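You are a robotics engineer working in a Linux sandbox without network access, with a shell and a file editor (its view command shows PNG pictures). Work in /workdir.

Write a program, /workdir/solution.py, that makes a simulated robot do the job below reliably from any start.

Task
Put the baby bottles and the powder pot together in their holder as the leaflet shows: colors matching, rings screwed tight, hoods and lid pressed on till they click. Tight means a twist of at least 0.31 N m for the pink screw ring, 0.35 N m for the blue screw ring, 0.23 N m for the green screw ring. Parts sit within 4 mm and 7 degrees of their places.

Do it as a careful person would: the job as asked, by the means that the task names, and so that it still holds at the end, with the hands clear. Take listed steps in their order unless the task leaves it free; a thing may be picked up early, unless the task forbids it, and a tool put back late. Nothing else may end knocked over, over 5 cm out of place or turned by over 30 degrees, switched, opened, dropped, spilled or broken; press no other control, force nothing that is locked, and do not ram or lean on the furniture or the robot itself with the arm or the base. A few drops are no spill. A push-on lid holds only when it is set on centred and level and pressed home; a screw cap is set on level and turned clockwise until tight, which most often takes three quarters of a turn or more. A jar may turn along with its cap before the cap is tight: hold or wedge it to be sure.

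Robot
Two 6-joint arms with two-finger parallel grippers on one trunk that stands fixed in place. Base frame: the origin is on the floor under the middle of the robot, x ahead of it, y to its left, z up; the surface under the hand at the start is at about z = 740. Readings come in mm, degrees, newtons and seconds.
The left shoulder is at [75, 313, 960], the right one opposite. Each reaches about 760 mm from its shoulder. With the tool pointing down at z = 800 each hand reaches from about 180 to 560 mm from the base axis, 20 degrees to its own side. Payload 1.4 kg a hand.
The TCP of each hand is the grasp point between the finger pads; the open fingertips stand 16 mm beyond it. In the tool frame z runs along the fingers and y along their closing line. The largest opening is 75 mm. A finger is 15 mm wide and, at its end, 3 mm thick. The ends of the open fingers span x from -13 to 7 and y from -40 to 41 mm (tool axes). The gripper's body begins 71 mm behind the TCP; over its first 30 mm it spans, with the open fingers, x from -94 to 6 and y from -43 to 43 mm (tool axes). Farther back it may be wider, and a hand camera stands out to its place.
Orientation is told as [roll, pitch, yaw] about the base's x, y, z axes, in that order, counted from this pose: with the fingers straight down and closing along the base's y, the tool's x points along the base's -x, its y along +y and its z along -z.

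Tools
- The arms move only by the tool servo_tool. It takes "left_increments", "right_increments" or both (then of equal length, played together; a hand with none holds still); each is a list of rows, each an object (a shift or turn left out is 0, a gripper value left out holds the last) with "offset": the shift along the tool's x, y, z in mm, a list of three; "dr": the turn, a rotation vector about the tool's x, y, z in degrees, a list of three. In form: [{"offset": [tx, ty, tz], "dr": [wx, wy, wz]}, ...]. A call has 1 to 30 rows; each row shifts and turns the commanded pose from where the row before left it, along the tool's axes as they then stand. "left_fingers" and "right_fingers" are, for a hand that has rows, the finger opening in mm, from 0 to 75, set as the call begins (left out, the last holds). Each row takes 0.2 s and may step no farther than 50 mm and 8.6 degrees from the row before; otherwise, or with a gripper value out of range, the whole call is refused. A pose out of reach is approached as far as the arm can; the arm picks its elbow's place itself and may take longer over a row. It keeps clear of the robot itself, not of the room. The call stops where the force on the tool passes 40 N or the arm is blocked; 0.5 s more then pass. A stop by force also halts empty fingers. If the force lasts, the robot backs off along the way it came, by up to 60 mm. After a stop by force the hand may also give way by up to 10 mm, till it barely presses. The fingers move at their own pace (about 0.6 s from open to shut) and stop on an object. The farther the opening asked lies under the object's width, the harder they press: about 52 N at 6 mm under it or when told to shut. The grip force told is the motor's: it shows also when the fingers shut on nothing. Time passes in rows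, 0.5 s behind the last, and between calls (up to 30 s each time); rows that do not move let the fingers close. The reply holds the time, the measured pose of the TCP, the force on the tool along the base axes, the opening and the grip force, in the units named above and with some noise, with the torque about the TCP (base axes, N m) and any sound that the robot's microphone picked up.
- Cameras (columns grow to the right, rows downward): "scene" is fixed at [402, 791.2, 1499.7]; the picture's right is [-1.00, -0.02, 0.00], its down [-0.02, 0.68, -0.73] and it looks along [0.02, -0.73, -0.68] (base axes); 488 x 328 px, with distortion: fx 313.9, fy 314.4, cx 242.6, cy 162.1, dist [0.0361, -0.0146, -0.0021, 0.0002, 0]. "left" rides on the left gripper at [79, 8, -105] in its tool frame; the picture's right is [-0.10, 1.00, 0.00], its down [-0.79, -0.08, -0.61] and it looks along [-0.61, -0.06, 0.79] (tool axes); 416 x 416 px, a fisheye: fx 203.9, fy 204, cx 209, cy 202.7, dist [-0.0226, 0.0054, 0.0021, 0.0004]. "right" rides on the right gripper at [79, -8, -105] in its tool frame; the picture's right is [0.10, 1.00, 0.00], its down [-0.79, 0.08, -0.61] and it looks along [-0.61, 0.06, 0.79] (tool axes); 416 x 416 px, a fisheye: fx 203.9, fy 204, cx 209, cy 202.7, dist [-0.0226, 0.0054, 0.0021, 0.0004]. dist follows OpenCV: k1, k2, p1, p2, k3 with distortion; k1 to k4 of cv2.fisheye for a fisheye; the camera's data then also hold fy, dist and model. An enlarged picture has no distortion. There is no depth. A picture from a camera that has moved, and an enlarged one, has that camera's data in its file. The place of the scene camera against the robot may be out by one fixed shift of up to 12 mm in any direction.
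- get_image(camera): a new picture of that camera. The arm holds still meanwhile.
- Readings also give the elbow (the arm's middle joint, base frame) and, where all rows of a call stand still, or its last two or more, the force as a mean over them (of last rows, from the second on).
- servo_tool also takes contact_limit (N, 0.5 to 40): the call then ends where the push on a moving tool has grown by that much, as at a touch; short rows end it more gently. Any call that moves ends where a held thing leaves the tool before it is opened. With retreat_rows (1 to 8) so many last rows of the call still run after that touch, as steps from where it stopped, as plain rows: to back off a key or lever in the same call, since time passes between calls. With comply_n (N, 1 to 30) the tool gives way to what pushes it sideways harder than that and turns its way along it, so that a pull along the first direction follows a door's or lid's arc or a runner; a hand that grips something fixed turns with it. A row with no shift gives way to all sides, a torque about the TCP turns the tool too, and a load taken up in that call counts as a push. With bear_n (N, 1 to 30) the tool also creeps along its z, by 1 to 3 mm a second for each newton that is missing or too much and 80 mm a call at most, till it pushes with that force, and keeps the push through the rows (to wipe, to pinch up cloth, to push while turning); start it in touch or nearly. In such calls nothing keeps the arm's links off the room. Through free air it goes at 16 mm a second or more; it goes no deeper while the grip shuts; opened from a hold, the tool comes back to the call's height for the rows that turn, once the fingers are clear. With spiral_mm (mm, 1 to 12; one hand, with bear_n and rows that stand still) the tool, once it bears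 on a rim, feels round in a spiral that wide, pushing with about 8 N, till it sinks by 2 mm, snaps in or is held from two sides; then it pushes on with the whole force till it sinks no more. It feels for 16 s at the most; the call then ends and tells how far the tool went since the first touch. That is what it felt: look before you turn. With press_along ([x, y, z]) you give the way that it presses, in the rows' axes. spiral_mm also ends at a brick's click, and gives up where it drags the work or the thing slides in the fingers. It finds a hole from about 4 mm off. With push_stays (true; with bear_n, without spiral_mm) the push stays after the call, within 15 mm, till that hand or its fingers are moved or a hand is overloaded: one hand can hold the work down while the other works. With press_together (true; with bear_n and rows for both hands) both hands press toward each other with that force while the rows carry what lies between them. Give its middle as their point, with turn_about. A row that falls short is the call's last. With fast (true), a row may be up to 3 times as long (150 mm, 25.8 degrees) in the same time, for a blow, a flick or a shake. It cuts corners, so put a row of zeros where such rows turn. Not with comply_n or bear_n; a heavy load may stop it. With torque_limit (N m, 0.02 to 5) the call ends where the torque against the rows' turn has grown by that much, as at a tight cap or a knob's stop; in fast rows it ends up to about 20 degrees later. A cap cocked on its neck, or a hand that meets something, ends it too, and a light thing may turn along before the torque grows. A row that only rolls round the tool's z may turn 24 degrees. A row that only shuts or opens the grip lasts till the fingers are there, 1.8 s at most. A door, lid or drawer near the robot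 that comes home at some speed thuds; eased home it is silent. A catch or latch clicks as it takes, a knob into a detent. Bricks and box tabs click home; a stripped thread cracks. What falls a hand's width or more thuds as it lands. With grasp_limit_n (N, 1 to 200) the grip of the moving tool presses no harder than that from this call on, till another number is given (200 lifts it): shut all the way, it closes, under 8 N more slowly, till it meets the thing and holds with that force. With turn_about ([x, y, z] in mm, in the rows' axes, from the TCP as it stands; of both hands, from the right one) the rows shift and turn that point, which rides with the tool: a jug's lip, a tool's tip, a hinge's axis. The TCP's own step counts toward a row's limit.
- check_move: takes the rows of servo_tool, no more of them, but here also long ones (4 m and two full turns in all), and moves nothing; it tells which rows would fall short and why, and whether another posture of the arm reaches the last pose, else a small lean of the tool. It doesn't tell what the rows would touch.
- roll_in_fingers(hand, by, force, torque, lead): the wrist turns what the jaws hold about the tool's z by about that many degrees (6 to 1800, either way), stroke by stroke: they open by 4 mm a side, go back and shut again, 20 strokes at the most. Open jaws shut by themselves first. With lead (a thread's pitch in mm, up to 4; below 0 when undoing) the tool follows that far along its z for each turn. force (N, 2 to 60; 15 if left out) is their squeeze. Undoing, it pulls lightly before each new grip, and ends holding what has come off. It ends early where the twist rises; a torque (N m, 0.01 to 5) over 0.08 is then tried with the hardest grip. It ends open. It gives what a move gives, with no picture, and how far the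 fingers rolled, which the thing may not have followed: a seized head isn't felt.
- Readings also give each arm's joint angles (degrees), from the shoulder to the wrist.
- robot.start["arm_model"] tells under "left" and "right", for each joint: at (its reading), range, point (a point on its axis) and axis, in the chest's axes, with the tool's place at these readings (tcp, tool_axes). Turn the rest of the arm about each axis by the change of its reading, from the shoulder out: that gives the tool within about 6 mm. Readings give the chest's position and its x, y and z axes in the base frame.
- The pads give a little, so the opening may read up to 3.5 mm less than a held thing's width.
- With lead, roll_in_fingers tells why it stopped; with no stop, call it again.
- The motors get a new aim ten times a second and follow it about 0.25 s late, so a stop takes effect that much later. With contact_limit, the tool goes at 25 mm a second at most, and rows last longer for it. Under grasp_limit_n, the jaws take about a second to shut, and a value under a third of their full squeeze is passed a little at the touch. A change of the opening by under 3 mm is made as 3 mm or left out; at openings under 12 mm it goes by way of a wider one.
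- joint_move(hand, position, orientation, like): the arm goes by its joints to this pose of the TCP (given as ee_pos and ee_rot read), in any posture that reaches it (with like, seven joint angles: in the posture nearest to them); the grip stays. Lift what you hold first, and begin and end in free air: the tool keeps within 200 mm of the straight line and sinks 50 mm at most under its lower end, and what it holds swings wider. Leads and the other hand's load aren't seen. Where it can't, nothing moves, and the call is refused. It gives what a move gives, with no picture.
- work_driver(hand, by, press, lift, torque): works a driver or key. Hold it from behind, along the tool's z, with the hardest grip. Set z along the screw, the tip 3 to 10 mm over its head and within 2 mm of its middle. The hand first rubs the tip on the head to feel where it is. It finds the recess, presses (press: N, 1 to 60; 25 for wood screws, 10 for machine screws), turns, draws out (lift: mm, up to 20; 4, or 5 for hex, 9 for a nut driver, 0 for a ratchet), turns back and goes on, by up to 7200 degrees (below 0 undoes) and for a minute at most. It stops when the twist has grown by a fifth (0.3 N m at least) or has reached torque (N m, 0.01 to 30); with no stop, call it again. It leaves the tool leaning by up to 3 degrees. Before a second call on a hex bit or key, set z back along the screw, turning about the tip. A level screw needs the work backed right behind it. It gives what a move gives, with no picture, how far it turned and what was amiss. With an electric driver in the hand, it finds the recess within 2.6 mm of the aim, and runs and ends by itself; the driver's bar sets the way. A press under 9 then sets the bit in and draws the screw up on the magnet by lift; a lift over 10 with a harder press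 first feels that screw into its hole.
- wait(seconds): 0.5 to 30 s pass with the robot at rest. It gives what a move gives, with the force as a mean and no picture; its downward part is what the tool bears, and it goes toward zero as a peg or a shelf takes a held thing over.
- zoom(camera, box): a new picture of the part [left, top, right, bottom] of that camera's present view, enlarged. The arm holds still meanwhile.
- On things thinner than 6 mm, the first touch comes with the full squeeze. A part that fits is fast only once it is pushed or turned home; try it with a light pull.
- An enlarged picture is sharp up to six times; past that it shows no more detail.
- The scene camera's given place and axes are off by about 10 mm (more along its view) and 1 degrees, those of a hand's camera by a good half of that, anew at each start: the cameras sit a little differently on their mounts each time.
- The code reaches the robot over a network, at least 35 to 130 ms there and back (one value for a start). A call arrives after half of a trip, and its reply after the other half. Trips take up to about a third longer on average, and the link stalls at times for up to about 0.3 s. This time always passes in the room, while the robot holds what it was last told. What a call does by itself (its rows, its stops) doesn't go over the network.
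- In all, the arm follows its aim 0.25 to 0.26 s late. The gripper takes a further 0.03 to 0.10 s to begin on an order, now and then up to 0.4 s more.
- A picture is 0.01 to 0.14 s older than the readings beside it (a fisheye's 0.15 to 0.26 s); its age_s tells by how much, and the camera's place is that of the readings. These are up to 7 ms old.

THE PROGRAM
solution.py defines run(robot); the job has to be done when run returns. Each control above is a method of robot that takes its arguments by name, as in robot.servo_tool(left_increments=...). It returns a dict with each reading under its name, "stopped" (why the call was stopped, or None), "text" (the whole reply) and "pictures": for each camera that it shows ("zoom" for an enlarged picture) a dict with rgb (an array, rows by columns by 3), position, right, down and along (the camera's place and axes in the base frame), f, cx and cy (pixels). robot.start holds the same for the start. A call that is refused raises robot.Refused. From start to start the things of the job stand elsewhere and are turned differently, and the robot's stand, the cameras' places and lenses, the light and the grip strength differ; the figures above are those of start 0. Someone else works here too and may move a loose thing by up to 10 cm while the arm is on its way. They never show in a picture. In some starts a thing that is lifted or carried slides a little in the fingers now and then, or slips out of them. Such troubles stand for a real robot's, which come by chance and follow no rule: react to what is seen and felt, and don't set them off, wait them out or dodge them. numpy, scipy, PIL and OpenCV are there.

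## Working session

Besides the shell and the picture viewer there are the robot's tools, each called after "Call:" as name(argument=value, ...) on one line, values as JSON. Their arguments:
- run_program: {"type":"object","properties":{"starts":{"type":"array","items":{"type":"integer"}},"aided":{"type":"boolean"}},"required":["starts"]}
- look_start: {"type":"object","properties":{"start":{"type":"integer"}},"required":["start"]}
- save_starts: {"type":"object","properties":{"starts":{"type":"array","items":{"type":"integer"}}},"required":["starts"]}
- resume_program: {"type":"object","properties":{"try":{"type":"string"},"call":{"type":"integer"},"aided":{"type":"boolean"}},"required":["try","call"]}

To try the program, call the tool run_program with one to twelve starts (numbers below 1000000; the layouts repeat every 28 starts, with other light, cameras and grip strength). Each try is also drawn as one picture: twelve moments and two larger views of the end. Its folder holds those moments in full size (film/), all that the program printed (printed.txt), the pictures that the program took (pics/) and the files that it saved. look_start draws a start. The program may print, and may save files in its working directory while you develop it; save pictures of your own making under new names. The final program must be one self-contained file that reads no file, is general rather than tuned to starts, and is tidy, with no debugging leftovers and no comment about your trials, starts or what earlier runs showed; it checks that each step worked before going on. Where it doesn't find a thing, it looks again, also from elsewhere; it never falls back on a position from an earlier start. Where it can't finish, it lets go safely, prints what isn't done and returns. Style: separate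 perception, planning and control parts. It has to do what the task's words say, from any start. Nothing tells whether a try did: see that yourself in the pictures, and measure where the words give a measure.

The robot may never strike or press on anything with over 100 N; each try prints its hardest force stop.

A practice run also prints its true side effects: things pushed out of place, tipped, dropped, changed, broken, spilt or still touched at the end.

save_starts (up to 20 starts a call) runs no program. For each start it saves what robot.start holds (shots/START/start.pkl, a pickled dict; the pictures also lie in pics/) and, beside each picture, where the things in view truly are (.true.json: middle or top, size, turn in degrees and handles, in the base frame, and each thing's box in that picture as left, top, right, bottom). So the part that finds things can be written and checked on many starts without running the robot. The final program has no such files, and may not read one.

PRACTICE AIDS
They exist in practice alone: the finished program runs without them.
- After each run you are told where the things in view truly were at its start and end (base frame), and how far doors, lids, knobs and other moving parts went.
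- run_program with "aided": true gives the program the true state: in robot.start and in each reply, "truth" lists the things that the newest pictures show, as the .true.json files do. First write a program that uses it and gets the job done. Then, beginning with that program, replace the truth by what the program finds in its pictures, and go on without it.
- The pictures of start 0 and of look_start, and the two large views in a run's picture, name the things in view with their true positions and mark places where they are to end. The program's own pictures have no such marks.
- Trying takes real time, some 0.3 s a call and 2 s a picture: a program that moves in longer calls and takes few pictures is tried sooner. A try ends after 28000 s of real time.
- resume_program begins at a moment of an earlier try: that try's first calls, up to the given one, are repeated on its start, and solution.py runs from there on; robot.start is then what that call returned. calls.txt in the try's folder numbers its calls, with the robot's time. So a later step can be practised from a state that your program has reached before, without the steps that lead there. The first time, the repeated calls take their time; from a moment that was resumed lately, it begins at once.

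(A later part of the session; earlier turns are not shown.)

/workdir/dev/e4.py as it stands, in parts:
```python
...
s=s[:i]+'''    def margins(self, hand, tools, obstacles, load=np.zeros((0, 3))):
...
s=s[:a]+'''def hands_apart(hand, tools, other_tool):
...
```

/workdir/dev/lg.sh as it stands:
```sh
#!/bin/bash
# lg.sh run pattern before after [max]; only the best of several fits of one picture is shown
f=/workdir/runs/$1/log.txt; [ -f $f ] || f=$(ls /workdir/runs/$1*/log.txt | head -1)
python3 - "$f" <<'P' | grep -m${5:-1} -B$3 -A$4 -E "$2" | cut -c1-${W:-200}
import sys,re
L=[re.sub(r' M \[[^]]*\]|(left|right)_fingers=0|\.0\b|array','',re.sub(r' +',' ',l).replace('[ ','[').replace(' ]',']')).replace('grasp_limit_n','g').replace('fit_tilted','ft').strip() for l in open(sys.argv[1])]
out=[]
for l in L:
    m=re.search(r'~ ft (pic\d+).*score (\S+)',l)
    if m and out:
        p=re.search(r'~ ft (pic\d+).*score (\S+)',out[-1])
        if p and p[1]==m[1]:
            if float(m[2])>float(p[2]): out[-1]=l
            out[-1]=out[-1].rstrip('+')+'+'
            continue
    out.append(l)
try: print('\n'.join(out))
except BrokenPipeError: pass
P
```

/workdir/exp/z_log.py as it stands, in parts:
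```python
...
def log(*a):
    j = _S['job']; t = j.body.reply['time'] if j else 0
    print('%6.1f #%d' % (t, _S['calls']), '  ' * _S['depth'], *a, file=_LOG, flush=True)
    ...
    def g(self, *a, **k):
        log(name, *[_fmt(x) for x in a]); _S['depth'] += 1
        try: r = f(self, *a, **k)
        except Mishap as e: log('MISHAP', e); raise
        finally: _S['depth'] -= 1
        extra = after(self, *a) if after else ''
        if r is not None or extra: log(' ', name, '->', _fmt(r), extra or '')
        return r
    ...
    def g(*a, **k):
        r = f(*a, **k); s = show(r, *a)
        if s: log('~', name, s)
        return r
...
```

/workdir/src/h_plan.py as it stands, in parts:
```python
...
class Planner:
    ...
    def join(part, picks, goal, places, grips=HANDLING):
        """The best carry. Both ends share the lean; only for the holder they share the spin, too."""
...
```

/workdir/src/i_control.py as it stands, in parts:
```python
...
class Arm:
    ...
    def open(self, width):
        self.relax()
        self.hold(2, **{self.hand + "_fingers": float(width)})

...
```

```bash
cd /workdir && grep -c LEAST_TWIST src/j_job.py; for r in 045_start1 045_start2; do tail -n 40 runs/$r/log.txt | grep "File \"solution" | tail -7; done; W=175 dev/lg.sh 045_start1 "teat@.6[45]" 0 62 2>/dev/null | grep -v "overlap\|sight_seat R\|look_at_held R$\|lower_on ->"
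```

```text
2
  File "solution.py", line 2603, in g
  File "solution.py", line 2524, in put_away
  File "solution.py", line 2176, in travel
  File "solution.py", line 2183, in follow
  File "solution.py", line 1736, in route
  File "solution.py", line 1446, in paced
  File "solution.py", line 87, in turn_vector
  File "solution.py", line 2603, in g
  File "solution.py", line 2293, in lower_on
  File "solution.py", line 2176, in travel
  File "solution.py", line 2183, in follow
  File "solution.py", line 1736, in route
  File "solution.py", line 1446, in paced
  File "solution.py", line 87, in turn_vector
461.2 #295 ~ judge pic99 Sight 0.94 amber teat@[647.3 -280. 749.9]/0 d[11.1 1.8 -5.4] [rubber teat [652, -276, 758] yaw -88 tilt 0 z[740, 776]]
466.6 #298 centre [0.5 2.5 1.6] -> [0.9 0.6 -3.5] 2
470.2 #299 . r 6 g=8  T[643.5 -279.6 775.2] yaw 0 lean 25 F [-0.91, -0.11, 0.24] w 19.9
471.4 #300 take -> True
471.4 #300 seat R blue well@[365.6 22.3 768.]/0
475.8 #303 ~ ft pic101 amber teat@[416.2 18.9 928.1]/3 d[-1.5 0.1 9.9] score 0.65 [rubber teat [424, 23, 933] yaw -87 tilt 1 z[915, 951]]
475.8 #303 look_at_held -> None inside [8.1 -0.2 22.] axis [-46. 1. -89.]
475.8 #304 ~ fit_parts pic102 ['bottle', 'vent'] Fit q0.53 s0.86 d[0.4 0.7 -0.6]
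475.8 #304 sight_seat -> (T[364.3 22.4 887.7] yaw 4 lean 27, [367.2 22.8 864.4])
475.8 #304 lower_on R T[364.3 22.4 887.7] yaw 4 lean 27 [367.2 22.8 864.4]
480.9 #307 centre [-2. 1.7 -16.5] -> [-0.4 0.4 -16.7] 1
482.6 #308 . r 5 contact_limit=16 T[370.2 25.7 899.3] yaw 3 lean 29 F [0, -0.2, 2] w 19.6
482.6 #309 ~ ft pic103 amber teat@[366.7 25.6 882.8]/34 d[-3.4 -0.6 -2.4] score 0.64 [rubber teat [384, 31, 888] yaw -82 tilt 31 z[863, 912]]+
482.6 #309 look_at_held -> None inside [18.2 -1.2 16.3] axis [-89. 10. -45.]
482.6 #309 lowered [-4.9 1.9 11.7]
487.1 #312 ~ review pic104 moved ['green hood [12. 10. 0.]'] gone []
487.1 #313 ~ ft pic105 amber teat@[416.5 48.9 919.9]/4 d[4.4 2.8 3.2] score 0.71 [rubber teat [422, 52, 927] yaw -64 tilt 3 z[908, 946]]
487.1 #313 look_at_held -> None inside [13. -0. 19.7] axis [-87. 7. -49.]
487.1 #314 ~ fit_parts pic106 ['bottle', 'vent'] Fit q0.91 s0.61 d[0.6 2.9 1.8]
487.1 #314 sight_seat -> (T[358.2 19.1 887.7] yaw 17 lean 60, [367.4 25. 866.8])
487.1 #314 lower_on R T[358.2 19.1 887.7] yaw 17 lean 60 [367.4 25. 866.8]
492 #317 centre [0.4 1.9 -11.4] -> [-0.3 0.5 -13.2] 1
493.5 #318 . r 3 contact_limit=16 T[361.8 22.6 897.8] yaw 15 lean 62 F [0.3, -0.5, 2.3] w 19.8
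493.5 #319 ~ ft pic107 amber teat@[365.8 25.3 882.9]/2 d[-5.6 -3.4 -2.3] score 0.68 [rubber teat [379, 31, 893] yaw -64 tilt 1 z[875, 912]]
493.5 #319 look_at_held -> None inside [18.2 -1. 14.6] axis [-89. 8. -44.]
493.5 #319 lowered [-1.9 0.5 8.1]
496.1 #323 ~ ft pic109 amber teat@[407. 46.5 913.]/1 d[-0.4 -0.1 0.] score 0.68 [rubber teat [419, 53, 923] yaw -64 tilt 1 z[904, 941]]
496.1 #323 look_at_held -> None inside [18.3 -0.9 14.3] axis [-89. 8. -44.]
496.1 #324 ~ fit_parts pic110 ['bottle', 'vent'] Fit q0.91 s0.58 d[0.8 3. 1.3]
496.1 #324 sight_seat -> (T[363.7 22.3 889.1] yaw 15 lean 63, [367.6 25.1 866.3])
496.1 #324 lower_on R T[363.7 22.3 889.1] yaw 15 lean 63 [367.6 25.1 866.3]
500.7 #327 centre [-0.2 3.1 -11.4] -> [-0.5 0. -12.9] 1
502.3 #328 . r 3 contact_limit=16 T[367.9 25.3 896.2] yaw 14 lean 65 F [0.2, 1.2, 2.5] w 19.6
502.3 #329 ~ ft pic111 amber teat@[378.6 31.9 883.2]/2 d[6.4 3.6 1.6] score 0.62 [rubber teat [385, 35, 893] yaw -64 tilt 5 z[873, 912]]
502.3 #329 look_at_held -> None inside [14. -0.1 20.1] axis [-91. 7. -42.]
502.3 #329 lowered [10.9 7.1 8.9]
503.7 #330 MISHAP it does not go into its place
503.7 #330 let_go
503.7 #330 put_away R
Traceback (most recent call last):
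File "solution.py", line 2513, in step
self.carry(carry)
~~~~~~~~~~^^^^^^^
File "solution.py", line 2355, in carry
self.seat(arm, carry.goal.well)
~~~~~~~~~^^^^^^^^^^^^^^^^^^^^^^
File "solution.py", line 2603, in g
try: r = f(self, *a, **k)
```

```bash
cd /workdir && W=200 dev/lg.sh 045_start1 "judge pic99" 22 1 2>/dev/null; grep -h "grasp_limit_n=8 " runs/04[3-8]*/log.txt | sed 's/  */ /g' | awk '{for(i=1;i<=NF;i++) if($i=="lean") l=$(i+1); print $(NF), l}' | sort -k2 -n | awk '{printf "%s@%s ", $1,$2}'
```

```text
444.6 #278 lower_on -> False
444.6 #278 lowered [1.3 1. 8.2]
446.1 #279 sight_seat R green well@[426.4 -30.1 768.]/0
447.7 #281 look_at_held R
447.7 #282 ~ ft pic94 amber teat@[452.4 -73.3 911.8]/4 d[0.8 -0. -1.3] score 0.73 [rubber teat [456, -69, 922] yaw 94 tilt 0 z[904, 940]]
447.7 #282 look_at_held -> None inside [0.7 0.1 24.5] axis [-24. 1. -97.]
447.7 #283 ~ fit_parts pic95 ['bottle', 'vent'] Fit q0.85 s0.84 d[-0.1 -0.2 2.6]
447.7 #283 ~ overlap vent 0.92
447.7 #283 sight_seat -> (T[421.3 -28.5 891.5] yaw -14 lean 14, [426.6 -29.6 867.6])
447.7 #283 lower_on R T[421.3 -28.5 891.5] yaw -14 lean 14 [426.6 -29.6 867.6]
452.8 #286 centre [0.1 -1.8 -14.5] -> [0.3 0.6 -13.9] 1
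454.5 #287 . r 5 contact_limit=16 T[422.2 -29.6 892.4] yaw -14 lean 14 F [3.3, 2.3, 0.8] w 25.6
454.5 #287 look_at_held R
454.5 #288 ~ ft pic96 amber teat@[426.1 -30.5 879.4]/7 d[-1.4 0.2 2.8] score 0.72 [rubber teat [429, -25, 886] yaw 93 tilt 6 z[866, 907]]
454.5 #288 look_at_held -> None inside [0.4 -0.1 21.6] axis [-13. 1. -99.]
454.5 #288 lower_on -> True
454.5 #288 lowered [0.4 -1.2 3.8]
457.1 #290 inspect R amber teat@[426.7 -29.4 873.]/0 [426.6 -29.6 867.6]
457.1 #291 ~ ft pic97 amber teat@[425.6 -30. 874.8]/0 d[-1. -0.4 -0.8] score 0.85 [rubber teat [430, -26, 883] yaw 93 tilt 0 z[865, 901]]
457.1 #291 === step, cpu 106
457.1 #291 take R Carry(right amber teat@[632.5 -289.6 748.]/0 lean 25 -> seat [366. 22. 873.] lean 25 cost 2.7)
461.2 #294 ~ review pic98 moved ['amber teat [4. 8. 7.]'] gone []
461.2 #295 ~ judge pic99 Sight 0.94 amber teat@[647.3 -280. 749.9]/0 d[11.1 1.8 -5.4] [rubber teat [652, -276, 758] yaw -88 tilt 0 z[740, 776]]
466.6 #298 centre [0.5 2.5 1.6] -> [0.9 0.6 -3.5] 2
21.3@-10 20.0@-5 20.2@-5 20.8@-5 21.6@-1 20.4@0 20.4@5 20.6@5 20.9@5 21.1@5 21.1@5 21.4@5 21.4@5 21.8@5 21.8@5 22.1@5 22.1@5 22.7@5 27.3@5 21.3@6 20.4@7 20.4@7 20.4@8 20.4@8 21.6@8 21.6@8 21.6@8 22.3@8 19.8@10 21.1@10 21.1@10 21.1@12 20.9@13 20.9@13 21.4@13 21.6@13 19.9@25 20.8@25 21.6@25 25.6@32 
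```

```bash
cd /workdir && cat > dev/fh.py <<'E'
import sys,re,glob,numpy as np
V=lambda s:np.array([float(x) for x in s.split()])
H={'bottle':(72,8,0),'pot':(40,8,30),'teat':(9,10.5,6),'ring':(7,10.5,2.5),'feeder':(107.5,8,96),'hood':(24,6,10),'lid':(7,10.5,2.5)}
C={'bottle':80,'pot':50,'teat':8,'ring':15,'feeder':108,'hood':30,'lid':6}
for pat in sys.argv[2:]:
  for f in sorted(glob.glob(f'/workdir/runs/{pat}*/log.txt')):
    L=open(f).read().split('\n')
    for i,l in enumerate(L):
        m=re.search(r'take [LR] Carry\(\w+ \w+ (\w+)@\[(.*?)\]/(\d+) lean (-?\d+)',l)
        if not m or m[1] not in H: continue
        k=m[1]; lean=float(m[4]); blk='\n'.join(L[i:i+22])
        j=re.search(r'judge pic\d+ Sight \S+ \w+ \w+@\[(.*?)\]',blk); c=re.search(r'centre \[(.*?)\] -> \[(.*?)\] (\d)',blk); g=re.search(r'grasp_limit_n=\S+ \S+ T\[(.*?)\]',blk)
        h=re.search(r'inside \[(.*?)\] axis \[(.*?)\]',blk); ft=re.findall(r'fit_tilted pic\d+ .*? d\[(.*?)\] score (\S+)',blk[:h.start()] if h else '')
        if not (j and c and g and ft): continue
        a,d,fl=H[k]; r=np.radians(lean); z=V(j[1])[2]-C[k]+max(a,fl+(15-d)*np.cos(r)+8*abs(np.sin(r)))+d*np.cos(r)
        rise=V(g[1])[2]-(z-V(c[2])[2]); dd=V(ft[0][0]); sc=max(float(x[1]) for x in ft)
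        if max(abs(rise),np.linalg.norm(dd),abs(V(c[2])[2]))>float(sys.argv[1]) or sc<0.6: print(f.split('/')[-2],k,V(j[1])[:2].round(),'lean',lean,'zmiss',-V(c[1])[2],-V(c[2])[2],'n',c[3],'rise %.1f'%rise,'first fit',dd,ft[0][1],len(ft),sc)
E
python3 dev/fh.py 3.4 043 044 045
```

```text
043_start1 pot [434. 353.] lean 25.0 zmiss 0.2 0.2 n 0 rise -0.9 first fit [ 1.2 -0.7 -0.6] 0.55 6 0.55
043_start1 bottle [555. 288.] lean 10.0 zmiss 0.9 0.9 n 0 rise -3.7 first fit [-0.3 -0.2  0.8] 0.80 1 0.8
043_start1 bottle [596. -75.] lean 30.0 zmiss 3.5 3.5 n 0 rise -3.2 first fit [-0.7 -0.6  1.1] 0.86 1 0.86
043_start1 ring [ 610. -165.] lean 22.0 zmiss 2.6 2.6 n 0 rise -5.0 first fit [0.6 0.3 0.2] 0.93 1 0.93
043_start1 hood [506. 457.] lean 0.0 zmiss 3.3 4.6 n 2 rise -0.3 first fit [-0.3 -0.5  1. ] 0.86 1 0.86
043_start3 hood [343.  49.] lean 0.0 zmiss 1.9 2.2 n 1 rise -0.1 first fit [-1.2  0.5  5.1] 0.63 1 0.63
043_start3 pot [559. 176.] lean 10.0 zmiss 2.3 3.7 n 1 rise -3.3 first fit [ 1.6 -0.5  0.5] 0.59 6 0.59
043_start3 bottle [392. 165.] lean 0.0 zmiss 2.3 2.3 n 0 rise -0.7 first fit [ 3.  -1.  -1.6] 0.70 1 0.7
043_start3 bottle [398. 270.] lean 0.0 zmiss 0.4 -0.0 n 1 rise -0.7 first fit [ 4.3 -0.7 -1.6] 0.78 1 0.78
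043_start3 bottle [593. 393.] lean 18.0 zmiss -1.6 -4.2 n 2 rise 0.6 first fit [-1.4 -0.2  2.4] 0.88 1 0.88
043_start3 teat [600. -86.] lean 33.0 zmiss -0.6 -4.4 n 2 rise -0.1 first fit [ 9.8 -0.6 -9.1] 0.59 6 0.59
043_start4 bottle [649. -19.] lean 48.0 zmiss -1.8 -1.8 n 0 rise -0.2 first fit [-4.5  0.4 -1.7] 0.85 1 0.85
043_start4 ring [ 617. -391.] lean 22.0 zmiss 5.3 6.4 n 1 rise -0.0 first fit [ 0.8 -0.1  0.6] 0.98 1 0.98
043_start4 pot [ 510. -312.] lean 0.0 zmiss 2.5 1.1 n 1 rise 2.2 first fit [-5.4  5.  -0.8] 0.39 6 0.4
043_start4 pot [ 522. -312.] lean 2.0 zmiss 1.7 1.7 n 0 rise -1.0 first fit [-6.9  4.4 -1.1] 0.38 6 0.44
043_start5 pot [597.  43.] lean 28.0 zmiss -6.0 -7.3 n 1 rise 0.3 first fit [-2.   0.  -2.3] 0.67 1 0.67
043_start5 bottle [519.   7.] lean 20.0 zmiss 1.4 1.4 n 0 rise -4.3 first fit [ 0.8 -0.8  0.7] 0.75 1 0.75
044_start1 pot [433. 352.] lean 25.0 zmiss 1.4 1.4 n 0 rise -2.7 first fit [-0.6  0.4  0.5] 0.44 6 0.46
044_start1 bottle [557. 288.] lean 10.0 zmiss -1.6 -4.9 n 2 rise -0.4 first fit [-2.8  0.2  1.7] 0.80 1 0.8
044_start1 bottle [596. -75.] lean 30.0 zmiss 3.2 3.2 n 0 rise -5.9 first fit [0.3 0.4 1. ] 0.91 1 0.91
044_start1 teat [370. -82.] lean -5.0 zmiss 0.1 0.1 n 0 rise -0.5 first fit [1.2 0.6 3.3] 0.80 1 0.8
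044_start2 bottle [358. -47.] lean 0.0 zmiss 2.8 3.7 n 1 rise 0.1 first fit [-1.3 -0.9  1.4] 0.51 6 0.51
044_start2 bottle [301. -60.] lean 0.0 zmiss 2.3 13.0 n 4 rise 2.0 first fit [ 0.5 -0.7 -0. ] 0.62 1 0.62
044_start2 bottle [365. 175.] lean 0.0 zmiss 0.8 0.8 n 0 rise -0.1 first fit [-0.1  0.2 -0.4] 0.58 6 0.58
044_start2 teat [ 564. -184.] lean 12.0 zmiss 3.8 3.8 n 0 rise -3.2 first fit [-5.  -0.8 -2.5] 0.66 1 0.66
044_start20 pot [ 512. -177.] lean 2.0 zmiss 4.1 4.1 n 0 rise -2.2 first fit [1.  0.4 0.4] 0.85 1 0.85
044_start20 bottle [288. 112.] lean 7.0 zmiss 0.1 0.1 n 0 rise -4.1 first fit [-0.5 -0.4  2.8] 0.70 1 0.7
044_start4 bottle [ 604. -211.] lean 22.0 zmiss 5.0 5.3 n 2 rise 1.4 first fit [1.6 0.4 2.3] 0.89 1 0.89
044_start4 bottle [615. 159.] lean 22.0 zmiss -5.5 -5.2 n 1 rise 2.9 first fit [ 1.4 -0.6 -1. ] 0.71 1 0.71
044_start4 bottle [652. -18.] lean 48.0 zmiss -5.1 -1.7 n 1 rise 0.0 first fit [-5.   1.   0.5] 0.84 1 0.84
044_start4 teat [ 365. -347.] lean 7.0 zmiss -1.1 -1.0 n 1 rise 0.1 first fit [-1.8  1.3  2.9] 0.78 1 0.78
044_start4 teat [ 366. -429.] lean 5.0 zmiss 0.0 0.0 n 0 rise -1.2 first fit [ 1.   0.  -4.5] 0.78 1 0.78
045_start1 pot [434. 352.] lean 25.0 zmiss 0.2 0.2 n 0 rise -0.9 first fit [ 0.5 -0.4 -0.4] 0.54 6 0.54
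045_start1 bottle [597. -77.] lean 30.0 zmiss 6.0 7.5 n 1 rise 0.7 first fit [-1.5 -1.2  0.6] 0.90 1 0.9
045_start1 bottle [598. -73.] lean 30.0 zmiss 6.0 7.5 n 1 rise -0.0 first fit [-1.5 -1.2  0.6] 0.90 1 0.9
045_start1 teat [ 647. -280.] lean 25.0 zmiss -1.6 3.5 n 2 rise 6.8 first fit [-1.5  0.1  9.9] 0.65 1 0.65
045_start2 bottle [357. -47.] lean 0.0 zmiss 3.0 3.4 n 1 rise 0.2 first fit [-0.2  0.   1. ] 0.53 6 0.53
045_start2 bottle [303. -60.] lean 0.0 zmiss 4.4 4.4 n 0 rise -3.9 first fit [-0.2  0.4  0. ] 0.65 1 0.65
045_start2 bottle [364. 176.] lean 0.0 zmiss 1.4 1.4 n 0 rise -2.7 first fit [0.2 0.  0.6] 0.58 6 0.59
045_start2 bottle [556. 435.] lean 12.0 zmiss -2.0 6.3 n 3 rise 1.5 first fit [-0.3 -0.1  0.8] 0.76 1 0.76
045_start2 teat [ 301. -129.] lean 5.0 zmiss 2.1 2.1 n 0 rise -5.2 first fit [-0.1  0.3 -1.9] 0.55 6 0.71
045_start2 teat [ 562. -183.] lean 12.0 zmiss 3.2 -1.1 n 2 rise 0.1 first fit [ 4.1  0.6 -0. ] 0.57 6 0.6
045_start20 teat [ 388. -438.] lean 5.0 zmiss 2.0 2.0 n 0 rise -2.5 first fit [ 2.1 -0.3 -4. ] 0.78 1 0.78
045_start20 ring [ 593. -597.] lean 30.0 zmiss 3.6 3.6 n 0 rise -4.4 first fit [ 1.2 -0.4  0.1] 0.99 1 0.99
045_start20 hood [266.  14.] lean 0.0 zmiss 0.4 1.1 n 1 rise -0.1 first fit [-2.4 -3.4  5.9] 0.52 6 0.57
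045_start4 bottle [613. 160.] lean 22.0 zmiss -2.7 -3.8 n 2 rise 1.8 first fit [-0.3  0.3  1.5] 0.75 1 0.75
045_start4 bottle [648. -19.] lean 48.0 zmiss 1.8 0.9 n 1 rise 0.3 first fit [-4.1  0.8 -1.1] 0.82 1 0.82
045_start4 ring [ 618. -391.] lean 22.0 zmiss 2.4 2.4 n 0 rise -2.8 first fit [ 1.2 -0.1 -4.9] 0.99 1 0.99
045_start4 hood [500. -50.] lean 20.0 zmiss -4.9 -4.9 n 0 rise 4.1 first fit [3.6 5.8 4.3] 0.41 6 0.56
045_start4 feeder [433. -95.] lean 12.0 zmiss 1.1 1.1 n 0 rise -0.5 first fit [ 0.3 -1.1 -0.3] 0.29 6 0.44
045_start4 feeder [504. -61.] lean 19.0 zmiss 3.6 3.8 n 1 rise 15.1 first fit [-0.4  1.5  1.3] 0.89 1 0.89
045_start4 feeder [497. -57.] lean 14.0 zmiss 3.6 3.8 n 1 rise 0.9 first fit [-0.4  1.5  1.3] 0.89 1 0.89
045_start4 hood [543. 241.] lean 2.0 zmiss -0.5 -6.9 n 3 rise -0.7 first fit [-3.3  0.6  6.2] 0.54 6 0.54
045_start4 hood [319. 118.] lean 10.0 zmiss 3.0 0.5 n 2 rise -1.5 first fit [-3.3 -4.1  5.8] 0.66 1 0.66
```

```bash
cd /workdir && W=185 dev/lg.sh 045_start20 "take . Carry.* pink hood" 0 17 2 2>/dev/null | grep -v "look_at_held [LR]$\|take ->"; echo; W=185 dev/lg.sh 045_start4 "take . Carry.* pink hood" 0 48 1 2>/dev/null | grep -v "look_at_held [LR]$\|take ->\|lower_on ->\|sight_seat [LR]"
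```

```text
1024.6 #575 take L Carry(left pink hood@[522.9 169.3 770.]/0 lean 18 -> seat [388. -86. 893.] lean 18 cost 1.5)
1034.1 #581 ~ judge pic154 Sight 0.96 pink hood@[522.6 172.2 774.1]/0 d[-0.4 2.9 4.1] [pink bottle hood [523, 172, 762] yaw -131 tilt 0 z[740, 785]]
1037.5 #583 centre [1.2 2.7 -2.1] -> [-0.1 0.2 -2.3] 1
1040.1 #584 . l 6 g=40  T[521.3 173.3 776.3] yaw -10 lean 18 F [-0.1, -0.01, -0.07] w 45.4
1041.8 #585 seat L pink well@[387.6 -86.4 768.]/0
1041.8 #585 sight_seat L pink well@[387.6 -86.4 768.]/0
1045.7 #588 ~ ft pic156 pink hood@[345.2 -110.9 957.]/4 d[0.2 -0.4 0.4] score 0.89 [pink bottle hood [348, -112, 944] yaw -169 tilt 2 z[921, 968]]
1045.7 #588 look_at_held -> None inside [6.5 -0.2 31.3] axis [-26. 0. -97.]
1045.7 #589 ~ fit_parts pic157 ['feeder'] Fit q0.86 s0.82 d[-2. 4.1 4.]
1045.7 #589 ~ overlap feeder 0.77
1045.7 #589 MISHAP its place can't be reached
1045.7 #589 MISHAP its place can't be reached
1045.7 #589 let_go
1045.7 #589 put_away L
1053.4 #592 . l 4 bear_n=4 T[521.6 172.3 776.] yaw -45 lean 15 F [-0.75, -0.35, 3.78] w 45.4
1058.5 #596 === step, cpu 135
1058.5 #596 take L Carry(left pink hood@[522.8 170.9 770.]/0 lean 18 -> seat [389. -86. 893.] lean 18 cost 1.6)
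1061.8 #600 ~ judge pic159 Sight 0.94 pink hood@[523.2 172.1 774.1]/0 d[0.4 1.2 4.1] [pink bottle hood [523, 172, 762] yaw -169 tilt 0 z[740, 785]]
1063.8 #601 centre [-0.3 0.4 -0.8] -> [-0.3 0.4 -0.8] 0
1066.2 #602 . l 6 g=40  T[520.9 171.6 773.3] yaw -10 lean 17 F [-0.43, -0.04, 2.3] w 45.4
1067.7 #603 seat L pink well@[389.4 -86.2 768.]/0
1067.7 #603 sight_seat L pink well@[389.4 -86.2 768.]/0
1071.7 #606 ~ ft pic161 pink hood@[345.4 -111.9 952.9]/3 d[-0.2 0.4 -0.9] score 0.90 [pink bottle hood [348, -114, 940] yaw 156 tilt 0 z[918, 963]]
1071.7 #606 look_at_held -> None inside [6.1 0.2 29.6] axis [-26. -0. -97.]
1071.7 #607 ~ fit_parts pic162 ['feeder'] Fit q0.91 s0.82 d[-2.1 4. 4.1]
1071.7 #607 ~ overlap feeder 0.76
1071.7 #607 MISHAP its place can't be reached
1071.7 #607 MISHAP its place can't be reached
1071.7 #607 let_go
1071.7 #607 put_away L
1079.3 #610 . l 4 bear_n=4 T[519.3 172.3 774.5] yaw -45 lean 14 F [-0.57, -0.29, 3.75] w 45.4
1084.4 #614 === step, cpu 136

1095.4 #596 take L Carry(left pink hood@[483.2 99.9 770.]/0 lean 28 -> seat [474. -67. 893.] lean 28 cost 2.9)
1105 #601 ~ review pic157 moved ['green well [10. -2. 0.]', 'yellow well [12. -2. 0.]', 'yellow lid [12. -2. 0.]', 'green hood [10. -2. 0.]', 'cream pot [12. -2. 0.]', 'green feeder [10
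1105 #602 ~ judge pic158 Sight 0.91 pink hood@[477.2 100.5 773.3]/0 d[0.4 0.3 3.3] [pink bottle hood [477, 99, 762] yaw 62 tilt 0 z[740, 785]]
1108.9 #604 centre [-1.5 -1.2 -0.9] -> [-0.6 -1.1 -1.] 1
1111.3 #605 . l 6 g=40  T[474.9 101.7 773.9] yaw -29 lean 27 F [-0.2, -0.09, 0.09] w 46.1
1113 #606 seat L pink well@[480.9 -68.5 768.]/0
1115.5 #609 ~ ft pic160 pink hood@[507.9 -23.5 951.1]/2 d[1.6 -1.5 -2.9] score 0.77 [pink bottle hood [507, -29, 937] yaw 52 tilt 1 z[914, 960]]+
1115.5 #609 look_at_held -> None inside [11.4 0.1 32.2] axis [-42. -1. -91.]
1115.5 #610 ~ fit_parts pic161 ['feeder'] Fit q0.68 s0.88 d[0.1 3. 6.1]
1115.5 #610 ~ overlap feeder 0.71
1115.5 #610 MISHAP its place can't be reached
1115.5 #610 MISHAP its place can't be reached
1115.5 #610 let_go
1115.5 #610 put_away L
1122.2 #613 . l 4 bear_n=4 T[477.1 100.1 773.6] yaw -39 lean 26 F [-0.51, -0.17, 2.33] w 46.1
1127.5 #617 === step, cpu 140
1127.5 #617 take R Carry(right pink hood@[479.7 97.9 770.]/0 lean 25 -> seat [483. -64. 893.] lean 25 cost 2.8)
1138.1 #623 ~ judge pic163 Sight 0.93 pink hood@[471.3 97.5 775.7]/0 d[-0.6 0.2 1.4] [pink bottle hood [479, 98, 762] yaw 52 tilt 0 z[740, 785]]
1142 #625 centre [-3.3 0.1 -2.5] -> [-0.7 0.8 -2.5] 1
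1144.5 #626 . r 6 g=40  T[469. 94.6 777.8] yaw 39 lean 25 F [0, 0.28, 0.03] w 46.3
1146.1 #627 seat R pink well@[482.8 -63.9 768.]/0
1148.5 #630 ~ ft pic165 pink hood@[507.2 -18.1 950.]/4 d[0.4 0.2 0.3] score 0.65 [pink bottle hood [515, -17, 938] yaw 52 tilt 0 z[916, 961]]
1148.5 #630 look_at_held -> None inside [10.8 1.3 30.] axis [-46. -5. -89.]
1148.5 #631 ~ fit_parts pic166 ['feeder'] Fit q0.76 s0.94 d[-8.9 -1.4 2.]
1148.5 #631 ~ overlap feeder 0.71
1148.5 #631 sight_seat -> (T[470.6 -67.9 896.2] yaw 41 lean 27, [474. -65.4 864.6])
1148.5 #631 lower_on R T[470.6 -67.9 896.2] yaw 41 lean 27 [474. -65.4 864.6]
1155.6 #635 centre [1.5 -2.9 -15.] -> [-0. -0.5 -15.7] 2
1157.4 #636 . r 5 contact_limit=16 T[470.8 -65.8 907.7] yaw 41 lean 28 F [-0.1, -0.3, 6.3] w 50.9
1159.2 #637 . r 6 bear_n=5 T[470.9 -65.7 907.5] yaw 41 lean 28 F [0.1, 0.13, 6.63] w 50.9
1176.1 #638 . r 4 bear_n=8 spiral_mm=4 T[471.3 -65.7 904.8] yaw 41 lean 33 F [-1.37, -0.85, 8.49] w 50.9 {'the right tool went since the first touch': [0.7, 0.7, -1.3]}
1176.1 #638 lowered [3. 4.2 9.2]
1180.2 #643 ~ ft pic168 pink hood@[527.2 -36.4 951.6]/2 d[0.3 0.3 -0.6] score 0.78 [pink bottle hood [534, -36, 941] yaw 51 tilt 5 z[915, 966]]
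1180.2 #643 look_at_held -> None inside [11.3 0.5 30.3] axis [-48. -2. -88.]
1180.2 #644 ~ fit_parts pic169 ['feeder'] Fit q0.76 s0.94 d[-8.9 -1.3 2.5]
1180.2 #644 ~ overlap feeder 0.71
1180.2 #644 sight_seat -> (T[470.3 -68.2 897.2] yaw 40 lean 29, [473.9 -65.3 865.1])
1180.2 #644 lower_on R T[470.3 -68.2 897.2] yaw 40 lean 29 [473.9 -65.3 865.1]
1184.6 #646 centre [-0.4 0.3 -14.1] -> [-0.4 0.3 -14.1] 0
1186.5 #647 . r 5 contact_limit=16 T[472.7 -67.2 904.9] yaw 40 lean 29 F [0.2, -0.2, 3.1] w 50.9
```

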